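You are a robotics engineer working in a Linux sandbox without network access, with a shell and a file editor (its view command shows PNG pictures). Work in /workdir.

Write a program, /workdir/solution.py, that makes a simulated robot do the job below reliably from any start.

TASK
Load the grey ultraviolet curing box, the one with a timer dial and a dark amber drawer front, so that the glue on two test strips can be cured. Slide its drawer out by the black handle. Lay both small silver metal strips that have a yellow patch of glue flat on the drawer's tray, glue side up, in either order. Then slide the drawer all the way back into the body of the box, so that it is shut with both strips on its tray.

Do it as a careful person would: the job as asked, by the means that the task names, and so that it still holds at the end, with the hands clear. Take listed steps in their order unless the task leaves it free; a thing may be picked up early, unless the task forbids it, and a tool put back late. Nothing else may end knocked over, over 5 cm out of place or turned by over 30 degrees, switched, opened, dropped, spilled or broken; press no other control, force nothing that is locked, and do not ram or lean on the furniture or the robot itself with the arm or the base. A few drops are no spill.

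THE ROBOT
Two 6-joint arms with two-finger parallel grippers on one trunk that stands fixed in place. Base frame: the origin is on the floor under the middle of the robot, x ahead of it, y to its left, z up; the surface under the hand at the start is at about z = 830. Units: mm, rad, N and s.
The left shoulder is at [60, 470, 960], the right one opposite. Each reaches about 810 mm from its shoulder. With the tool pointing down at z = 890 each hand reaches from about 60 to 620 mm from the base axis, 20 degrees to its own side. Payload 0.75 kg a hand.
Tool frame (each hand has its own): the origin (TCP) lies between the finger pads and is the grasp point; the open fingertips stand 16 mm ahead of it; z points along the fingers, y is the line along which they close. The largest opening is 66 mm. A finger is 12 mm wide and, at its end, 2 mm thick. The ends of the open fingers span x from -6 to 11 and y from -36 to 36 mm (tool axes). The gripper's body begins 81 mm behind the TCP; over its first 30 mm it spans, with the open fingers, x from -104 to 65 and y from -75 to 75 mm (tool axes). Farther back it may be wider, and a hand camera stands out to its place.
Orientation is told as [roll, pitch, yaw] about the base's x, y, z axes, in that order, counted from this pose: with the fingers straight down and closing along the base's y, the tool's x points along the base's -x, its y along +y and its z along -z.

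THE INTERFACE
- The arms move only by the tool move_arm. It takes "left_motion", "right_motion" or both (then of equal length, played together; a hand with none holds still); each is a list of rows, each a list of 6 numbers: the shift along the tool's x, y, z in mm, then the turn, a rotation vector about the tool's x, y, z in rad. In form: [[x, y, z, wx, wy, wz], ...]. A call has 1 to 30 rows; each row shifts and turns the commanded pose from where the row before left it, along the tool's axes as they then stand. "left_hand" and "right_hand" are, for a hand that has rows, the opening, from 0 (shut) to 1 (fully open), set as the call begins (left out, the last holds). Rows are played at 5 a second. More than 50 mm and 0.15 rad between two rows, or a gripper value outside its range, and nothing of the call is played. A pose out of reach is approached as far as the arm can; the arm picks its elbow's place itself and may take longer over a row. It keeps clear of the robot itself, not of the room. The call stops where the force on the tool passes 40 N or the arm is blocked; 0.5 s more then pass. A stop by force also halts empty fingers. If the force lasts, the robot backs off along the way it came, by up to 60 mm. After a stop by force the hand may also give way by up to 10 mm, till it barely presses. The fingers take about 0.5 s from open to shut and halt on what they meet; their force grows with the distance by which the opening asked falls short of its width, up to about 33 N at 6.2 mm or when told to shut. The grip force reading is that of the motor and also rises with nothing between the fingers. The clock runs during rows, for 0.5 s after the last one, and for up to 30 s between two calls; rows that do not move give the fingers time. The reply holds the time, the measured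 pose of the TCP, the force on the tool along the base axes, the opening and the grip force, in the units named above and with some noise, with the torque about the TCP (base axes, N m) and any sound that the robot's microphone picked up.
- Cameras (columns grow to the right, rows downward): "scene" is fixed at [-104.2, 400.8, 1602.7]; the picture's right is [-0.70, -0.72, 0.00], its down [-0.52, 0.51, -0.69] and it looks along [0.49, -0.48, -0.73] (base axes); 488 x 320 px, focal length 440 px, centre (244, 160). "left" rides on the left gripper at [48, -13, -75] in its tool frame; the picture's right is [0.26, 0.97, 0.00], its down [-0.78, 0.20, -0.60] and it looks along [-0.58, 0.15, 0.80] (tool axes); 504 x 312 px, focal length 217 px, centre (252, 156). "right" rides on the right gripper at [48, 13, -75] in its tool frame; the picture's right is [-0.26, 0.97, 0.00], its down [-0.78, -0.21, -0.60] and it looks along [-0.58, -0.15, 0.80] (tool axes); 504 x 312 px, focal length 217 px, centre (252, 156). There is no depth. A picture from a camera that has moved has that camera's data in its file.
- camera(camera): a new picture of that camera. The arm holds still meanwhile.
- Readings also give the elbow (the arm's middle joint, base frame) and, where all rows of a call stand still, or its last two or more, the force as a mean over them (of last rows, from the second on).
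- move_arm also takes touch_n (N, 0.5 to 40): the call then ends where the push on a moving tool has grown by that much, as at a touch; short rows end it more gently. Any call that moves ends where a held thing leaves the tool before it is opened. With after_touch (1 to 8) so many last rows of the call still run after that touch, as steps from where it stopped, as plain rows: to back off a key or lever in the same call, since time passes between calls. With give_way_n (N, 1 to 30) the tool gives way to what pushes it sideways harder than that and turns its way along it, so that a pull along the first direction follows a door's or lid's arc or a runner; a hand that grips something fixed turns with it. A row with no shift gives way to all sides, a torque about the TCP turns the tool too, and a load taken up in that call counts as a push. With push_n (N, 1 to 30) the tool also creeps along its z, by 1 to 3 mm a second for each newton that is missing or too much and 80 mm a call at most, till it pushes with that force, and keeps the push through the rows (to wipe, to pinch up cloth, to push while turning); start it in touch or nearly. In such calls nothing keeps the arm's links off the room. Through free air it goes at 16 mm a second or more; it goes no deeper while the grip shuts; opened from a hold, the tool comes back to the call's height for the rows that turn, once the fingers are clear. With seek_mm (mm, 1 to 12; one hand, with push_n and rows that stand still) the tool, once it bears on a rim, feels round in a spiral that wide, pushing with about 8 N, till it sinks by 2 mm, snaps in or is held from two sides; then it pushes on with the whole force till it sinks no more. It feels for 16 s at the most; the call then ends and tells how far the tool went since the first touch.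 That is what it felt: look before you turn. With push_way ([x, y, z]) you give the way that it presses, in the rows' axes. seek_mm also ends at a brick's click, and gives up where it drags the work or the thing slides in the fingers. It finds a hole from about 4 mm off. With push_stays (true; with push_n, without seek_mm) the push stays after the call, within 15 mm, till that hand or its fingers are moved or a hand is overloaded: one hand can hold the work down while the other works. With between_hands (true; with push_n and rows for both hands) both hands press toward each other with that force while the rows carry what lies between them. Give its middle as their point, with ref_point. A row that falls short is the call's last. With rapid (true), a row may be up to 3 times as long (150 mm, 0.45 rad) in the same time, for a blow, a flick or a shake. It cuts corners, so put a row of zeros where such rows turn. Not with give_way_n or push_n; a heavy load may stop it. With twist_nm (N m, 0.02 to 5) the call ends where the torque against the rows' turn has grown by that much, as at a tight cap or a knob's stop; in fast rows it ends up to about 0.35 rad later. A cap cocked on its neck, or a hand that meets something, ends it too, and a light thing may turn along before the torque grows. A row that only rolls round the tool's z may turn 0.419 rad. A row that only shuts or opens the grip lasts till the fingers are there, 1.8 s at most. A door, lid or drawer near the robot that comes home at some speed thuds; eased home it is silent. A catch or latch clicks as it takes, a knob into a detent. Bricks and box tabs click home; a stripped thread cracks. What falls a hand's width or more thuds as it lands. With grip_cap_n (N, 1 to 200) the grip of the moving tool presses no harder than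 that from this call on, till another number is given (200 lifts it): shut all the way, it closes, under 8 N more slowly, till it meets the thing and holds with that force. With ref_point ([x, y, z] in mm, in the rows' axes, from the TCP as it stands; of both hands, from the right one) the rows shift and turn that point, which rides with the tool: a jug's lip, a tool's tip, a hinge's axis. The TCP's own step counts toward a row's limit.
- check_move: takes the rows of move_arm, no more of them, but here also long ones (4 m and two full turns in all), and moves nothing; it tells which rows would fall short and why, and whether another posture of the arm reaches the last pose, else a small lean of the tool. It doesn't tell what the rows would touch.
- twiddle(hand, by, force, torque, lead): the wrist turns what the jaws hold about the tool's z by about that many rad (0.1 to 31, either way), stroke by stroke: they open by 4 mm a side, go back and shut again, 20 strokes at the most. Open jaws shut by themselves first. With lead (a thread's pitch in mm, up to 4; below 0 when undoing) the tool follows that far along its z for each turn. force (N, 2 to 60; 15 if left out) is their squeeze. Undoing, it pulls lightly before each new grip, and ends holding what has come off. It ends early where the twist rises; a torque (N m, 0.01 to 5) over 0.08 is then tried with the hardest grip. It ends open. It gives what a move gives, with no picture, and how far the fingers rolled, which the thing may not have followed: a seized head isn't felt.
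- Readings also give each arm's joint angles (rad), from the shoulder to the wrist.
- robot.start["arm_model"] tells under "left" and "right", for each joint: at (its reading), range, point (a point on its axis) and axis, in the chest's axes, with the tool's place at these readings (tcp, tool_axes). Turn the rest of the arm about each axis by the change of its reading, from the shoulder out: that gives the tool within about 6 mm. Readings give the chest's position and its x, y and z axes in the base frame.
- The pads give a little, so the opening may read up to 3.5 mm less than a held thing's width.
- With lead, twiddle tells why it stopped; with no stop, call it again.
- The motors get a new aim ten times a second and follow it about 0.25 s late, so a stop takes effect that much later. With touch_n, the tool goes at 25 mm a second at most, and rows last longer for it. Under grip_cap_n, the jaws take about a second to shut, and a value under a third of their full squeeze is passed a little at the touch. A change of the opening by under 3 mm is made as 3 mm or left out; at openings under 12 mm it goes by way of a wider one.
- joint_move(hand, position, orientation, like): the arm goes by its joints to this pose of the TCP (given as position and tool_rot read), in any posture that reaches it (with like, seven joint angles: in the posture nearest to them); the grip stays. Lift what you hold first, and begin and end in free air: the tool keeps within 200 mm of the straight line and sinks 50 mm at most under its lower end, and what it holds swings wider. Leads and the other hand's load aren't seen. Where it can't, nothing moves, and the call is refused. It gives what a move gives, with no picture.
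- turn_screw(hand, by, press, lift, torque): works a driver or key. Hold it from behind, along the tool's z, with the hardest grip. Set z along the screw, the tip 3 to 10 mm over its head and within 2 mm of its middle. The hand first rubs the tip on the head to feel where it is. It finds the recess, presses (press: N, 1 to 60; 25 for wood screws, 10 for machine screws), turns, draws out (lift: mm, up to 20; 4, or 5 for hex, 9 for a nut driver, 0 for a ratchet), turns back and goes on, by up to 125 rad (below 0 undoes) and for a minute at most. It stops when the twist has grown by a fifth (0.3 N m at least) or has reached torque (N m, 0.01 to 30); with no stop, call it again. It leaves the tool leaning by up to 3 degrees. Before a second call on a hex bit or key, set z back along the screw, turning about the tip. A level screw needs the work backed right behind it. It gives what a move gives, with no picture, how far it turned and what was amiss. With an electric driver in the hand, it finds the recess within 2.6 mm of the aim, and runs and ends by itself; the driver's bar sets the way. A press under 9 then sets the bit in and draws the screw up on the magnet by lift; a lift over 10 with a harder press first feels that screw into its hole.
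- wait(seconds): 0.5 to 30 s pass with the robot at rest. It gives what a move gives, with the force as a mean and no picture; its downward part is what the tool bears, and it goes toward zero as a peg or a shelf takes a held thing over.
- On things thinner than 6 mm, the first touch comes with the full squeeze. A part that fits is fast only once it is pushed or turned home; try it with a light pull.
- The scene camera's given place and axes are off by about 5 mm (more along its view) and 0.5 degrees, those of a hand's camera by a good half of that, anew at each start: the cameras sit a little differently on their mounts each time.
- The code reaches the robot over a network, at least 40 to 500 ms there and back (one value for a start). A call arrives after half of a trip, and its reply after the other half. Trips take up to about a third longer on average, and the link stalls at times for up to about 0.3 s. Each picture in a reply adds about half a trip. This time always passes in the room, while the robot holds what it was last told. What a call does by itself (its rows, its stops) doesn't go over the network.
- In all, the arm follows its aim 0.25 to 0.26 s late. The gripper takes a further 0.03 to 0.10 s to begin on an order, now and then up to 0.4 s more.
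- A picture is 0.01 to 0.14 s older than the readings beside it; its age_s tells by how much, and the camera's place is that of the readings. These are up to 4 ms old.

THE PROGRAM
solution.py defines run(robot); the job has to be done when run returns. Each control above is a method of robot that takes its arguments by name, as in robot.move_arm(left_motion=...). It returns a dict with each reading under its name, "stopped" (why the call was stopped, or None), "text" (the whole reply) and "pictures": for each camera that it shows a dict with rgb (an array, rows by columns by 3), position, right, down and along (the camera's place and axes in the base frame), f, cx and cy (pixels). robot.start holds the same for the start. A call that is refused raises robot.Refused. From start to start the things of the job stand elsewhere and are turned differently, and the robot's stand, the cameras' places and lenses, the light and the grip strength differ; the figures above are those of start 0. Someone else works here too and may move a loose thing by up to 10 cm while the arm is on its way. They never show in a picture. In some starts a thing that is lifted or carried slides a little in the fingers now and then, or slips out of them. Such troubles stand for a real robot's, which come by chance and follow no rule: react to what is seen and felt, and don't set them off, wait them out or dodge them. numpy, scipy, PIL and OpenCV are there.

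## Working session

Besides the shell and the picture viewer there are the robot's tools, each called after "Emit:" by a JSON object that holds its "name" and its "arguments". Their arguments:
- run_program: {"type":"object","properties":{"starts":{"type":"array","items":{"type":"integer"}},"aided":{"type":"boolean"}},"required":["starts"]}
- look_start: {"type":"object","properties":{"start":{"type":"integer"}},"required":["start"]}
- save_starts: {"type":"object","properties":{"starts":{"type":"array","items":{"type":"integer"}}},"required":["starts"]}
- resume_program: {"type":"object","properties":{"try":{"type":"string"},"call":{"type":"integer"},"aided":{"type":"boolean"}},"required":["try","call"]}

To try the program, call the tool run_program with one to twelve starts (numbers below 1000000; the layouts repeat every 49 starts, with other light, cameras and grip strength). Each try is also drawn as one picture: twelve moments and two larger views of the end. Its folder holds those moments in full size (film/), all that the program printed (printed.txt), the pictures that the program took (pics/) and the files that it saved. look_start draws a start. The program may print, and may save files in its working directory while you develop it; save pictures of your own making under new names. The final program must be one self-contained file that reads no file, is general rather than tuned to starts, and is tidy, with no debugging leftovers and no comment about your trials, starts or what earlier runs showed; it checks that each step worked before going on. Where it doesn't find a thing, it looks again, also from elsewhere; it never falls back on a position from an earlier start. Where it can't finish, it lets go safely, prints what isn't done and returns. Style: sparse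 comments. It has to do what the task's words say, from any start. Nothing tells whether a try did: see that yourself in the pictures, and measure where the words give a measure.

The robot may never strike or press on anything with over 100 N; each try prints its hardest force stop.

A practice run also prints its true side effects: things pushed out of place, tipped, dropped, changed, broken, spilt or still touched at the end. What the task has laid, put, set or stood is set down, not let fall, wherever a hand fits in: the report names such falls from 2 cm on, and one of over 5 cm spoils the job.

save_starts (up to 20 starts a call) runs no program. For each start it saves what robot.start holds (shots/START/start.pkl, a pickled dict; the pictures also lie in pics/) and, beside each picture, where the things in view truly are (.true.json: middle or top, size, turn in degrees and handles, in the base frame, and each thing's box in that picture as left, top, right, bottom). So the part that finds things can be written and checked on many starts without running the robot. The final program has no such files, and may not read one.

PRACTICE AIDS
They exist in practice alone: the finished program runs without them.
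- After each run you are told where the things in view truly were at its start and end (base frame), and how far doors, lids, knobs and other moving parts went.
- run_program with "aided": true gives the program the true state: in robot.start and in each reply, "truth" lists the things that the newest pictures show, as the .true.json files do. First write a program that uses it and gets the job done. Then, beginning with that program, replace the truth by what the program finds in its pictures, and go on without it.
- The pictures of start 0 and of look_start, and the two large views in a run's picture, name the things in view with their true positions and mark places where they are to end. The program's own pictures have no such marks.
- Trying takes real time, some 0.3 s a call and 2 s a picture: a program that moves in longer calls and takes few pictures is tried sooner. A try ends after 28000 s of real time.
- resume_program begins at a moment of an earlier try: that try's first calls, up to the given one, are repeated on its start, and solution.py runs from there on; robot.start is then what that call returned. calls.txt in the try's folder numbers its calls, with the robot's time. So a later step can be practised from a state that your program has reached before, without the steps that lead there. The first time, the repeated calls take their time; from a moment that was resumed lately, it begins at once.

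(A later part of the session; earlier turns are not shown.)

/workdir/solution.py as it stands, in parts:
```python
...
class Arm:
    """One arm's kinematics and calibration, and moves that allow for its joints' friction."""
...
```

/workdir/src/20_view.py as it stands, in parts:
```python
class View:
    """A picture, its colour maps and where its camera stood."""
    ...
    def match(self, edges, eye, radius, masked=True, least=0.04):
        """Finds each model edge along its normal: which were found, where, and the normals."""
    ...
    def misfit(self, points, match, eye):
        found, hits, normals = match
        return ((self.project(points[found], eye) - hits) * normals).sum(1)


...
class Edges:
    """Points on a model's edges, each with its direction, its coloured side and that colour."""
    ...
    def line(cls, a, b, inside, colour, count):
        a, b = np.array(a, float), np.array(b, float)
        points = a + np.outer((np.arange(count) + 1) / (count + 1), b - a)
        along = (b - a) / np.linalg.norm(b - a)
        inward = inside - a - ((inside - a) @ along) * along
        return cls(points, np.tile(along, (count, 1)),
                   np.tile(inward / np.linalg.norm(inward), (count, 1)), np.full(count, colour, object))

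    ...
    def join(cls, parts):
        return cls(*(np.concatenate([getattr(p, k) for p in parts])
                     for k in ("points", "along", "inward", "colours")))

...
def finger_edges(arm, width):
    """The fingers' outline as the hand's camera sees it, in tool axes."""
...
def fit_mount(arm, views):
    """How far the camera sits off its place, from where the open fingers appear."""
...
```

```bash
cd /workdir && cat src/20_view.py src/30_box.py exp/dev.py exp/e3.py
```

```text
class View:
    """A picture, its colour maps and where its camera stood."""

    FINGER = np.array([(-4, -3, 17), (12, -3, 17), (-4, 5, 17), (12, 5, 17), (-27, -2, -60),
                       (33, 3, -48), (33, 42, -48), (-27, 42, -64), (33, 42, -64), (33, 3, -64)], float)

    def __init__(self, picture, arm=None):
        self.arm = arm
        self.focal = picture["f"]
        self.centre = np.array([picture["cx"], picture["cy"]]) - 0.5
        self.read_at = np.array(picture["position"], float)
        self.read_axes = np.array([picture[k] for k in ("right", "down", "along")]).T
        self.joints = arm.joints if arm else None
        self.width = arm.width if arm else None
        self.play = np.zeros(6)
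        self.panel = None

        rgb = cv2.GaussianBlur(picture["rgb"].astype(np.float32), (0, 0), 0.7)
        lit = rgb[(rgb.min(2) > 30) & (rgb.max(2) < 245)]
        if len(lit) > 1000:
            rgb /= np.median(lit / lit.mean(1, keepdims=True), axis=0)
        self.rgb = rgb
        red, green, blue = np.moveaxis(rgb, -1, 0)
        total = red + green + blue + 40
        self.maps = {"dark": -0.3 * np.log(total),
                     "yellow": 1.5 * (np.minimum(red, green) - blue) / total,
                     "red": 1.5 * (red - green) / total,
                     "green": 2 * (green - np.maximum(red, blue)) / total}
        self.hidden = self.finger_mask()

    def finger_mask(self):
        mask = np.zeros(self.rgb.shape[:2], np.uint8)
        for side in (-1, 1) if self.arm else ():
            points = (self.FINGER + [0, self.width / 2, 0]) * [1, side, 1]
            eye = self.arm.camera_at + self.arm.outline_shift, self.arm.camera_axes
            cv2.fillConvexPoly(mask, cv2.convexHull(self.project(points, eye).astype(np.int32)), 1)
        return mask

    def camera(self, offsets=None, mount=None):
        """The camera's true place and axes, by the arm's calibration."""
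        if not self.arm:
            return self.read_at, self.read_axes
        offsets = self.arm.offsets + self.play if offsets is None else offsets
        mount = self.arm.mount if mount is None else mount
        tcps, frames = self.arm.forward([self.joints, self.joints + offsets])
        at = (self.read_at - tcps[0]) @ frames[0] + mount[:3]
        return tcps[1] + frames[1] @ at, frames[1] @ rot_vec(mount[3:]) @ frames[0].T @ self.read_axes

    def project(self, points, eye=None):
        at, axes = eye or self.camera()
        seen = (points - at) @ axes
        return seen[..., :2] / np.maximum(seen[..., 2:], 3) * self.focal + self.centre

    def on_level(self, pixels, z, eye=None):
        """Where pixels' rays meet a level plane; NaN if they don't."""
        at, axes = eye or self.camera()
        flat = (np.asarray(pixels, float) - self.centre) / self.focal
        rays = flat @ axes[:, :2].T + axes[:, 2]
        reach = (z - at[2]) / np.where(np.abs(rays[..., 2:]) > 1e-6, rays[..., 2:], 1e-6)
        return at + rays * np.where(reach > 0, reach, np.nan)

    @staticmethod
    def sample(image, pixels, outside=None):
        where = [pixels[..., 1], pixels[..., 0]]
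        if outside is None:
            return map_coordinates(image, where, order=1, mode="nearest")
        return map_coordinates(image, where, order=0, cval=outside)

    def covered(self, pixels):
        return self.sample(self.hidden, pixels, outside=1) > 0

    def blobs(self, colour, level, least=5):
        """The pixels of each patch of a colour, largest first."""
        mask = (self.maps[colour] > level).astype(np.uint8)
        count, labels, stats, _ = cv2.connectedComponentsWithStats(mask)
        order = sorted(range(1, count), key=lambda i: -stats[i, cv2.CC_STAT_AREA])
        return [np.argwhere(labels == i)[:, ::-1] for i in order[:25] if stats[i, cv2.CC_STAT_AREA] >= least]

    def match(self, edges, eye, radius, masked=True, least=0.04):
        """Finds each model edge along its normal: which were found, where, and the normals."""
        pixels = self.project(edges.points, eye)
        along = self.project(edges.points + edges.along, eye) - pixels
        along /= np.linalg.norm(along, axis=1, keepdims=True) + 1e-9
        normals = along[:, ::-1] * [-1, 1]
        inward = self.project(edges.points + edges.inward, eye) - pixels
        normals *= np.sign((normals * inward).sum(1, keepdims=True))
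        steps = np.arange(-radius - 1, radius + 1.01, 0.5)
        lines = pixels[:, None] + normals[:, None] * steps[:, None]
        profile = np.zeros(lines.shape[:2])
        for colour in set(edges.colours):
            own = edges.colours == colour
            for side in (-1, 0, 1):
                profile[own] += self.sample(self.maps[colour], lines[own] + side * along[own, None]) / 3
        rise = profile[:, 4:] - profile[:, :-4]
        if masked:
            covered = self.covered(lines)
            rise[covered[:, 4:] | covered[:, :-4] | self.covered(pixels)[:, None]] = 0
        steps = steps[2:-2]
        best = np.clip(np.argmax(rise * (1 - 0.4 * (steps / radius) ** 2), 1), 1, len(steps) - 2)
        before, peak, after = (rise[np.arange(len(best)), best + k] for k in (-1, 0, 1))
        fine = np.clip(0.5 * (before - after) / np.minimum(before - 2 * peak + after, -1e-6), -1, 1)
        found = peak > least
        hits = pixels + normals * (steps[best] + 0.5 * fine)[:, None]
        return found, hits[found], normals[found]

    def misfit(self, points, match, eye):
        found, hits, normals = match
        return ((self.project(points[found], eye) - hits) * normals).sum(1)


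@dataclass
class Edges:
    """Points on a model's edges, each with its direction, its coloured side and that colour."""
    points: np.ndarray
    along: np.ndarray
    inward: np.ndarray
    colours: np.ndarray

    @classmethod
    def line(cls, a, b, inside, colour, count):
        a, b = np.array(a, float), np.array(b, float)
        points = a + np.outer((np.arange(count) + 1) / (count + 1), b - a)
        along = (b - a) / np.linalg.norm(b - a)
        inward = inside - a - ((inside - a) @ along) * along
        return cls(points, np.tile(along, (count, 1)),
                   np.tile(inward / np.linalg.norm(inward), (count, 1)), np.full(count, colour, object))

    @classmethod
    def join(cls, parts):
        return cls(*(np.concatenate([getattr(p, k) for p in parts])
                     for k in ("points", "along", "inward", "colours")))

    @classmethod
    def polygon(cls, corners, colour, counts):
        corners = np.array(corners, float)
        return cls.join([cls.line(a, b, corners.mean(0), colour, n) for a, b, n in
                         zip(corners, np.roll(corners, -1, 0), itertools.cycle(counts))])

    def placed(self, place):
        axes = rot_z(place.yaw)
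        return Edges(place.to_base(self.points), self.along @ axes.T, self.inward @ axes.T, self.colours)


def robust_fit(residuals, start, scale):
    return least_squares(residuals, start, loss="cauchy", f_scale=scale, x_scale="jac", max_nfev=12).x


def finger_edges(arm, width):
    """The fingers' outline as the hand's camera sees it, in tool axes."""
    near = np.sign(arm.camera_at[1])
    outer, front, back = (8.5, -0.2, 14.7), (15.0, 22.0, -20.0), (-1.0, 0.0, 14.5)
    parts = []
    for side, first, last in ((near, front, (-25.8, 6.7, -57.5)), (-near, (16.7, 4.0, -27.1), (-23.1, 6.2, -44.4))):
        corners = (np.array([first, outer, back, last]) + [0, width / 2, 0]) * [1, side, 1]
        inside = np.array([0.0, side * (width / 2 + 4), -15.0])
        parts += [Edges.line(a, b, inside, "dark", n) for a, b, n in zip(corners, corners[1:], (10, 3, 14))]
    return Edges.join(parts)


def fit_mount(arm, views):
    """How far the camera sits off its place, from where the open fingers appear."""
    edges = finger_edges(arm, views[0].width)

    def eye(shift):
        return arm.camera_at + shift, arm.camera_axes

    def contrast(shift):
        inner, outer = (views[0].project(edges.points + k * edges.inward, eye(shift)) for k in (1.5, -1.5))
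        return sum(np.clip(v.sample(v.maps["dark"], inner) - v.sample(v.maps["dark"], outer), -0.05, 0.1).sum()
                   for v in views)

    grid = itertools.product(range(-8, 9, 2), range(-6, 7, 2), range(-12, 13, 3))
    shift = np.array(max(grid, key=contrast), float)
    for radius in (4, 3, 2):
        matches = [v.match(edges, eye(shift), radius, masked=False, least=0.03) for v in views]
        shift = robust_fit(lambda s: np.concatenate(
            [v.misfit(edges.points, m, eye(s)) for v, m in zip(views, matches)] + [s / 10]), shift, radius / 4)
    return shift


def upright(x, y0, y1, z0, z1):
    return [(x, y0, z0), (x, y1, z0), (x, y1, z1), (x, y0, z1)]


def disc(x, y, z, radius):
    return [(x, y + 1.08 * radius * np.cos(a), z + 1.08 * radius * np.sin(a)) for a in np.arange(8) * np.pi / 4]


START_BUTTON = (34.5, 50.0, 978.0)
POWER_BUTTON = (35.0, 115.0, 978.0)
LABEL = (39.0, -5.0, 1025.0)
PANEL = Edges.join([Edges.polygon(upright(37, 50.5, 129.4, 1012.6, 1037.6), "dark", (10, 4)),
                    Edges.polygon(upright(39, -33.5, 23.5, 1016, 1034), "yellow", (8, 3)),
                    Edges.polygon(upright(35, 106, 124, 969, 987), "red", (2,)),
                    Edges.polygon(disc(*START_BUTTON, 7.6), "green", (1,)),
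                    Edges.polygon(disc(35, -100, 1002, 15), "dark", (1,))])
AMBER = Edges.polygon(upright(29.5, -152.8, 152.8, 846.5, 935.3), "red", (24, 9))
FRONT = Edges.join([PANEL, AMBER])

# Spreads: an arm's joint offsets, their change between postures, and its camera's mount.
OFFSET_SPREAD = np.array([0.4, 0.6, 0.6, 2.5, 2.5, 2.5]) * DEG
PLAY_SPREAD = np.array([0.15, 0.15, 0.15, 0.5, 0.5, 0.5]) * DEG
MOUNT_SPREAD = np.array([0.7, 0.7, 1.5, 0.3 * DEG, 0.3 * DEG, 0.3 * DEG])
PIXEL_SPREAD = 0.8


def lock_on(view, edges, eye, radii=(12, 8, 5, 3, 2)):
    """Moves a camera till the edges fit: the edges' match, how many fit, and that camera."""
    def moved(x):
        return eye[0] + x[:3], rot_vec(x[3:]) @ eye[1]

    x = np.zeros(6)
    for radius in radii:
        match = view.match(edges, moved(x), radius)
        prior = radius / 4 / np.array([10, 10, 10, 0.06, 0.06, 0.06])
        x = robust_fit(lambda v: np.r_[view.misfit(edges.points, match, moved(v)), v * prior], x, radius / 4)
    found, hits, normals = match
    good = np.abs(view.misfit(edges.points, match, moved(x))) < 1
    found[found] = good
    return (found, hits[good], normals[good]), int(good.sum()), moved(x)


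def convincing(view, edges, count, eye):
    visible = (~view.covered(view.project(edges.points, eye))).sum()
    return count >= max(45, 0.7 * visible)


def find_box(view):
    """The box's place from its green button and its label or red button, or None."""
    eye = view.camera()
    marks = {colour: [b.mean(0) for b in view.blobs(colour, level)[:8]]
             for colour, level in (("green", 0.12), ("yellow", 0.15), ("red", 0.3))}
    guesses = []
    for green in marks["green"]:
        for colour, point in (("yellow", LABEL), ("red", POWER_BUTTON)):
            for other in marks[colour]:
                def residuals(x):
                    points = Place(x[0], x[1], 0, x[2]).to_base([START_BUTTON, point])
                    miss = view.project(points, (eye[0], rot_vec(x[3:]) @ eye[1])) - [green, other]
                    return np.r_[miss.ravel() / 1.5, x[2] / 0.2, x[3:] / 0.05]

                ahead = eye[0] + 350 * (eye[1] @ np.r_[(green - view.centre) / view.focal, 1])
                fit = least_squares(residuals, np.r_[ahead[:2], 0, 0, 0, 0], x_scale="jac", max_nfev=30)
                if fit.cost < 12:
                    guesses.append((fit.cost, fit.x))
    for _, x in sorted(guesses, key=lambda g: g[0])[:6]:
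        box = Place(x[0], x[1], 0, x[2])
        edges = FRONT.placed(box)
        match, count, locked = lock_on(view, edges, (eye[0], rot_vec(x[3:]) @ eye[1]), (20, 14, 9, 5, 3, 2))
        if count >= 70 and convincing(view, edges, count, locked):
            view.panel = FRONT.points, match
            return box
    return None


def sight_box(view, box, model=FRONT):
    """Matches the box's front in a picture, for the calibration; True if it is there."""
    edges = model.placed(box)
    at, axes = view.camera()
    for tilt in np.vstack([np.zeros(3), np.eye(3), -np.eye(3)]) * 0.06:
        match, count, locked = lock_on(view, edges, (at, rot_vec(tilt) @ axes))
        if convincing(view, edges, count, locked):
            view.panel = model.points, match
            return True
    return False


def calibrate(box, arms, views):
    """Fits the box's place and both arms' errors to all sightings of the box."""
    views = [v for v in views if v.panel]

    def unpack(x):
        return Place(x[0], x[1], 0, x[2]), x[3:27].reshape(2, 2, 6), x[27:].reshape(-1, 6)

    def residuals(x):
        place, errors, plays = unpack(x)
        parts = [(plays / PLAY_SPREAD).ravel()]
        for arm, (offsets, mount) in zip(arms, errors):
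            parts += [offsets / OFFSET_SPREAD, (mount - np.r_[arm.outline_shift, 0, 0, 0]) / MOUNT_SPREAD]
        for view, play in zip(views, plays):
            offsets, mount = errors[arms.index(view.arm)]
            points, match = view.panel
            parts.append(view.misfit(place.to_base(points), match, view.camera(offsets + play, mount)) / PIXEL_SPREAD)
        return np.concatenate(parts)

    start = np.concatenate([[box.x, box.y, box.yaw]] + [np.r_[a.offsets, a.mount] for a in arms]
                           + [v.play for v in views])
    box, errors, plays = unpack(least_squares(residuals, start, x_scale="jac", max_nfev=10).x)
    for arm, (offsets, mount) in zip(arms, errors):
        arm.offsets, arm.mount = offsets, mount
    for view, play in zip(views, plays):
        view.play = play
    return box


import pickle, time
np.set_printoptions(precision=1, suppress=True, linewidth=190)
class Rec:
    """dev only: records calls"""
    def __init__(s, robot):
        s._r = robot; s.start = robot.start; s.Refused = robot.Refused; s.log = []; s.extra = []
    def __getattr__(s, name):
        f = getattr(s._r, name)
        def g(**k):
            o = f(**k); s.log.append((name, k, o)); return o
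        return g
    def save(s):
        pickle.dump(dict(log=s.log, start=s.start, extra=s.extra), open('data.pkl', 'wb'))
def run(robot):
    r = Rec(robot)
    try: main(r)
    finally: r.save()
def main(r):
    T = {t['name']: t for t in r.start['truth']}
    h = np.array(T['ultraviolet curing box drawer']['handles'][0]); box = Place(h[0], h[1], 0, 0)
    L, R = Arm(r, 'left'), Arm(r, 'right')
    cur = {L: L.pose(), R: R.pose()}
    def go(a, p, shot=True):
        q0 = a.joints
        path = between(cur[a], p, 30)
        if not a.comfortable(a.solve(path)).all(): print('skip', a.name, p); return
        ok = a.follow(path); cur[a] = p
        qs = a.solve(path[-2:]) if len(path) > 1 else np.array([q0, a.solve(p)])
        e1 = a.tip - p[:3]; n = len(r.log)
        r.extra.append(('lag', a.name, a.joints, a.command - a.joints, qs[1] - qs[0], a.joints - q0))
        a.settle(p)
        print(a.name, ok, 'open', e1, 'settled', a.tip - p[:3], len(r.log) - n, np.degrees(a.joints).round())
        if shot:
            r.camera(camera=a.name); r.extra.append(('shot', a.name, len(r.log) - 1, a.reply))
    def P(x, y, z, az, t, s=0): return box.pose(x, y, z, az * DEG, t * DEG, s * DEG)
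    go(R, np.array([280, -250, 1060, 0, 0, 0.]), False)
    go(L, np.array([260, 150, 1080, -20 * DEG, 60 * DEG, 0]))
    for p in [P(-150, 50, 1020, -20, 50), P(-130, 0, 950, 0, 45), P(-100, 150, 1000, -60, 40), P(-150, 100, 1000, -60, 25), P(-120, 0, 970, 0, 60), P(-120, 0, 970, 0, 60, 90), P(-50, 0, 920, 0, 62, 90),P(-150, 0, 1000, 0, 62, 90), P(-150, 100, 1030, 0, 30, 0)]:
        go(L, p)
    go(L, np.array([300, 500, 1080, 0, 0, 0.]), False)
    for p in [P(-200, -330, 1050, 0, 15), P(-200, -200, 1030, 20, 40), P(-170, -120, 980, 25, 45), P(-130, -120, 950, 45, 40), P(-110, -150, 920, 60, 50), P(-150, -150, 950, 75, 35), P(-150, -150, 950, 75, 15), P(-150, -150, 900, 30, 10), P(-150, -150, 900, 15, 30), P(-150, -150, 950, 0, 50), P(-150, -250, 1000, 20, 20)]:
        go(R, p)
    print(R.reply['text'][-300:])
    tcp, axes = R.forward(R.command)
    o = r.joint_move(hand='right', position=(tcp + [0, 0, 10]).tolist(), orientation=Rotation.from_matrix(axes @ np.diag([-1, 1, -1])).as_euler('xyz').tolist())
    print('joint_move', tcp, R.reply['right_position'], R.reply['clock'], o['right_position'], o['clock'], o['stopped'], o['text'][:200])
    R.reply = o; R.command = R.inverse(tcp + [0, 0, 10], axes)
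    for p in [P(-200, -330, 1050, 0, 15), P(-170, -120, 980, 25, 45), P(-200, -330, 1050, 0, 15)]: go(R, p, False)
```

```bash
cd /workdir && cat tmp/a12.py && cat mont.py tab.py
```

```text
import pickle,sys
sys.path[:0]=['.','exp']
from vis import *
from mont import mont
np.set_printoptions(precision=1,suppress=True,linewidth=170)
Rc=Ro.from_matrix([[0.258,-0.775,-0.577],[0.966,0.207,0.155],[0,-0.597,0.802]]).as_matrix(); c0=np.array([48,-13,-75.]); print(np.round(Rc,4).tolist())
p=dict(f=217.2,cx=252,cy=156)
pics=[]
for s in range(60):
    d=pickle.load(open(f'shots/{s}/start.pkl','rb'))
    pics+=[(d['pictures']['left']['rgb'],d['left_width'],2*s),(d['pictures']['right']['rgb'][:,::-1],d['right_width'],2*s+1)]
for run in ('005','006'):
  for s in pickle.load(open(f'runs/{run}_start0/data.pkl','rb'))['shots']:
    if s['cam']=='left' and 40<s['read']['left_width']<50: pics.append((s['pic']['rgb'],s['read']['left_width'],0))
def bp(x,y,z):
    d=Rc@[(x-252)/217.2,(y-156)/217.2,1]; c=c0+[-3.8,3.1,-2]; return c+d*(z-c[2])/d[2]
# vertices: E1 end, A, B, E3 end  (near finger, far finger)
V0=np.array([[bp(60,78.5,-20),bp(169.5,79.5,13),bp(170,98.5,16),bp(60,284,-45)],[bp(420,172,-25),bp(320.5,117.5,13),bp(311,135.5,16),bp(343,285,-40)]])
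V0[0,:,1]+=33; V0[1,:,1]-=33; print(V0)
def pts(V,w):
    P=[];T=[]
    for k,s in ((0,-1),(1,1)):
        for j,n in ((0,10),(1,3),(2,14)):
            a,b=V[k,j],V[k,j+1]
            for t in (np.arange(n)+1)/(n+1): P.append(a+t*(b-a)+[0,s*w/2,0]); T.append((b-a)*s/np.linalg.norm(b-a))
    return np.array(P),np.array(T)
def meas(rgb,P,T,t,rad):
    im=np.log(cv2.GaussianBlur(rgb.astype(np.float32).sum(2),(0,0),.7)+40)
    u=proj(P,Rc,t,p); d=proj(P+T,Rc,t,p)-u; d/=np.linalg.norm(d,axis=1)[:,None]; n=np.c_[-d[:,1],d[:,0]]
    s=np.arange(-rad-1,rad+1.01,.5); U=u[:,None]+n[:,None]*s[None,:,None]
    prof=sum(map_coordinates(im,(U+o*d[:,None]).transpose(2,0,1)[::-1],order=1,mode='nearest') for o in (-2,0,2))/3
    g=prof[:,4:]-prof[:,:-4]; s=s[2:-2]; g=g*np.clip((np.log(260)-prof[:,:-4])*3,0,1)
    k=np.clip(np.argmax(g,1),1,len(s)-2); i=np.arange(len(k)); a,b,c=g[i,k-1],g[i,k],g[i,k+1]
    off=s[k]+.5*np.clip(.5*(a-c)/np.minimum(a-2*b+c,-1e-6),-1,1)
    return b>.12,u+n*off[:,None],n
V=V0.copy(); D=np.zeros((120,3))
from scipy.sparse import lil_matrix
for it,rad in enumerate((22,14,8,4,3,2)):
    M=[meas(rgb,*pts(V,w),c0+D[i],rad) for rgb,w,i in pics]
    def res(v,sp=False):
        V=v[:24].reshape(2,4,3); D=v[24:].reshape(-1,3); o=[(V-V0).ravel()/(8 if it>1 else 1)*(.5 if it>1 else 5),(V[0]*[1,-1,1]-V[1])[1:3].ravel()*2,D.ravel()/3*.3,D.mean(0)*30]
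        c={}
        for (rgb,w,i),(ok,u,n) in zip(pics,M):
            if w not in c: c[w]=pts(V,w)[0]
            o.append(np.sum((proj(c[w][ok],Rc,c0+D[i],p)-u[ok])*n[ok],1))
        return np.concatenate(o)
    v=np.r_[V.ravel(),D.ravel()]
    for k in range(4):
        r=res(v); Jm=np.array([(res(v+e*.01)-r)/.01 for e in np.eye(len(v))]).T
        w=1/(1+(r/(rad/5))**2); w[:24+6+360+3]=1
        v=v-np.linalg.solve(Jm.T@(Jm*w[:,None]),Jm.T@(w*r))
    V=v[:24].reshape(2,4,3); D=v[24:].reshape(-1,3)
    print(rad,np.median(abs(r[393:])),np.mean(abs(r[393:])<1),D.std(0),D[0],D[1],D[::2].mean(0),D[1::2].mean(0))
print(V.round(1).tolist()); print(np.sort([m[0].sum() for m in M])[:20]); print(abs(D).max(0))
ims=[]
for rgb,w,i in pics[8:14]:
    im=(255*(rgb[...,::-1]/255.)**.7).astype(np.uint8).copy()
    for u in proj(pts(V,w)[0],Rc,c0+D[i],p): cv2.circle(im,tuple(np.round(u).astype(int).tolist()),1,(0,255,0),-1)
    ims.append(im)
mont(ims,'tmp/m.png',3,1)
import sys, cv2, numpy as np
def mont(files, out, cols, scale=1.0, labels=None):
    ims=[]
    for i,f in enumerate(files):
        im=cv2.imread(f) if isinstance(f,str) else f
        im=cv2.resize(im,None,fx=scale,fy=scale,interpolation=cv2.INTER_CUBIC if scale>1 else cv2.INTER_AREA)
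        cv2.putText(im,labels[i] if labels else (f[-28:] if isinstance(f,str) else str(i)),(3,14),0,0.45,(0,255,0),1)
        ims.append(im)
    h=max(i.shape[0] for i in ims); w=max(i.shape[1] for i in ims)
    rows=(len(ims)+cols-1)//cols
    M=np.zeros((rows*h,cols*w,3),np.uint8)
    for i,im in enumerate(ims):
        M[(i//cols)*h:(i//cols)*h+im.shape[0],(i%cols)*w:(i%cols)*w+im.shape[1]]=im
    cv2.imwrite(out,M)
if __name__=='__main__':
    mont(sys.argv[4:],sys.argv[1],int(sys.argv[2]),float(sys.argv[3]))
import json, pickle, sys, numpy as np, os
def truth(s):
    T={}
    cs=[]
    for c in ('scene','left','right'):
        for t in json.load(open(f'shots/{s}/pics/000_{c}.true.json'))['things']:
            if t['name']=='glued coupon':
                if not any(np.allclose(t['centre'],u['centre']) for u in cs): cs.append(t)
            else: T[t['name']]=t
    T['coupons']=cs
    return T
if __name__=='__main__':
  for s in range(60):
    d=pickle.load(open(f'shots/{s}/start.pkl','rb'))
    T=truth(s)
    b=T.get('ultraviolet curing box'); dr=T.get('ultraviolet curing box drawer')
    print(s,'box',b and b['centre'],b and b['yaw'],'h',dr and dr['handles'][0],dr and dr['now'],'|',[(c['centre'],c['yaw'],c['size'][2]) for c in T['coupons']],'L',np.round(d['left_position']),'R',np.round(d['right_position']), np.round(d['arm_model']['left']['point'][1][1]), d['chest position'][2], dr and dr['axis'][:2])
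```

```bash
cd /workdir && python - <<'E'
import re
p='src/20_view.py'; s=open(p).read()
old=s[s.index("    near = np.sign(arm.camera_at[1])"):s.index("def fit_mount")]
new='''    near = np.sign(arm.camera_at[1])
    end = [(8.5, -0.2, 14.7), (-1.0, 0.0, 14.5)]
    parts = []
    for side, first, last in ((near, (17.9, 2.1, -24.8), (-25.8, 6.7, -57.5)),
                              (-near, (16.7, 4.0, -27.1), (-23.1, 6.2, -44.4))):
        corners = (np.array([first, *end, last]) + [0, width / 2, 0]) * [1, side, 1]
        inside = np.array([3.0, side * (width / 2 + 2), -15.0])
        parts += [Edges.line(a, b, inside, "dark", n) for a, b, n in zip(corners, corners[1:], (10, 3, 14))]
    return Edges.join(parts)


'''
open(p,'w').write(s.replace(old,new))
E
cat > build.sh <<'E'
#!/bin/bash
# usage: build.sh [extra files]
cd /workdir; cat src/*.py "$@" > solution.py; cat src/*.py > lib.py
E
chmod +x build.sh; ./build.sh exp/dev.py exp/e3.py
cat > tmp/b1.py <<'E'
import sys,pickle,time; sys.path.insert(0,'.')
from lib import *
from mont import mont
np.set_printoptions(precision=1,suppress=True,linewidth=170)
class F: pass
ims=[]
for s in range(20):
    r=F(); r.start=pickle.load(open(f'shots/{s}/start.pkl','rb'))
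    for n in ('left','right'):
        a=Arm(r,n); v=View(r.start['pictures'][n],a); t=time.time()
        sh=fit_mount(a,[v]); e=finger_edges(a,v.width); eye=(a.camera_at+sh,a.camera_axes)
        m=v.match(e,eye,2,masked=False,least=.03); res=v.misfit(e.points,m,eye)
        print(s,n,a.camera_at,sh,m[0].sum(),'%.2f'%np.median(abs(res)),'%.2f'%(time.time()-t))
E
python tmp/b1.py
```

```text
0 left [ 48.2 -12.6 -75.3] [-4.5  4.4  1.4] 52 0.26 0.03
0 right [ 47.5  12.3 -74.3] [ 1.5  1.6 -6.6] 50 0.24 0.03
1 left [ 48.3 -13.1 -75.2] [-0.1  0.2 -1.8] 51 0.14 0.03
1 right [ 49.3  12.7 -74. ] [-0.7 -0.2 -4.4] 50 0.22 0.03
2 left [ 48.  -12.9 -75.1] [ 2.2  0.6 -5.2] 51 0.13 0.03
2 right [ 48.2  12.  -74.3] [ 0.7  1.2 -3. ] 50 0.23 0.03
3 left [ 48.3 -12.8 -74.9] [ 0.5 -0.  -0.8] 50 0.20 0.03
3 right [ 48.   11.9 -74.1] [ 4.8  3.9 -1.8] 52 0.31 0.03
4 left [ 48.1 -12.9 -75. ] [ 1.1  0.1 -1.8] 48 0.19 0.03
4 right [ 47.5  13.5 -74.1] [-0.4 -0.8 -2.6] 53 0.24 0.03
5 left [ 48.3 -12.9 -75.3] [-0.6 -3.1  4.3] 50 0.36 0.03
5 right [ 47.2  12.3 -73.9] [ 0.3 -1.9  0.3] 51 0.16 0.03
6 left [ 48.2 -12.9 -75.5] [ 1.2  0.3 -0.1] 52 0.25 0.03
6 right [ 48.7  11.7 -74.2] [-0.7  3.5 -3.9] 51 0.16 0.03
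7 left [ 48.2 -12.6 -75.3] [1.3 1.5 1.3] 51 0.13 0.03
7 right [ 49.   12.6 -74.2] [-6.2  0.1  3.2] 50 0.25 0.03
8 left [ 48.  -12.7 -75.1] [ 1.5 -0.8 -2.4] 49 0.22 0.03
8 right [ 48.7  12.  -73.7] [ 1.2 -1.8 -4.6] 53 0.36 0.03
9 left [ 48.5 -13.  -75.2] [0.3 0.8 0.4] 51 0.25 0.03
9 right [ 48.5  12.  -74.2] [-3.6 -0.1  1.6] 50 0.14 0.03
10 left [ 48.1 -12.8 -75.1] [-4.  -2.9  0.2] 54 0.16 0.03
10 right [ 47.8  12.  -74.2] [ 0.8  0.6 -2.2] 52 0.25 0.03
11 left [ 48.7 -12.6 -75.1] [ 1.  -2.1  0.1] 51 0.33 0.03
11 right [ 47.8  13.2 -74.1] [-0.1 -1.4 -1.9] 49 0.23 0.03
12 left [ 48.2 -12.5 -75. ] [ 1.8 -0.4 -4.8] 51 0.16 0.03
12 right [ 49.   13.2 -74.3] [-2.7  0.1 -2.1] 53 0.22 0.03
13 left [ 48.2 -12.9 -75.1] [-1.5  1.9  2.3] 50 0.18 0.03
13 right [ 48.1  13.8 -74.1] [ 1.6  0.3 -3.4] 51 0.18 0.03
14 left [ 48.1 -12.7 -75.4] [-0.5  2.8 -2.2] 51 0.23 0.03
14 right [ 47.7  11.9 -74.4] [-1.7  1.8  2.8] 51 0.23 0.03
15 left [ 48.3 -12.5 -75.1] [ 4.1 -1.4 -4.5] 51 0.22 0.03
15 right [ 47.9  13.5 -74.1] [-2.3  0.3  0.7] 50 0.23 0.03
16 left [ 48.2 -12.8 -74.9] [-1.2 -0.5  2.3] 50 0.28 0.03
16 right [ 48.1  13.5 -74.2] [ 0.7  1.5 -1.4] 50 0.24 0.03
17 left [ 48.2 -12.7 -75. ] [ 2.8  0.3 -8.8] 47 0.17 0.03
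17 right [ 48.8  13.  -74.1] [-1.4  0.3  0.3] 52 0.22 0.03
18 left [ 48.3 -12.8 -75.6] [-0.8  1.9  3.2] 53 0.18 0.03
18 right [ 47.5  12.7 -74.1] [-2.   1.2  0.5] 54 0.19 0.03
19 left [ 48.2 -13.  -74.8] [ 2.2  0.5 -0.8] 51 0.26 0.03
19 right [ 48.4  13.3 -74.3] [ 1.4 -2.1 -3.4] 52 0.39 0.03
```

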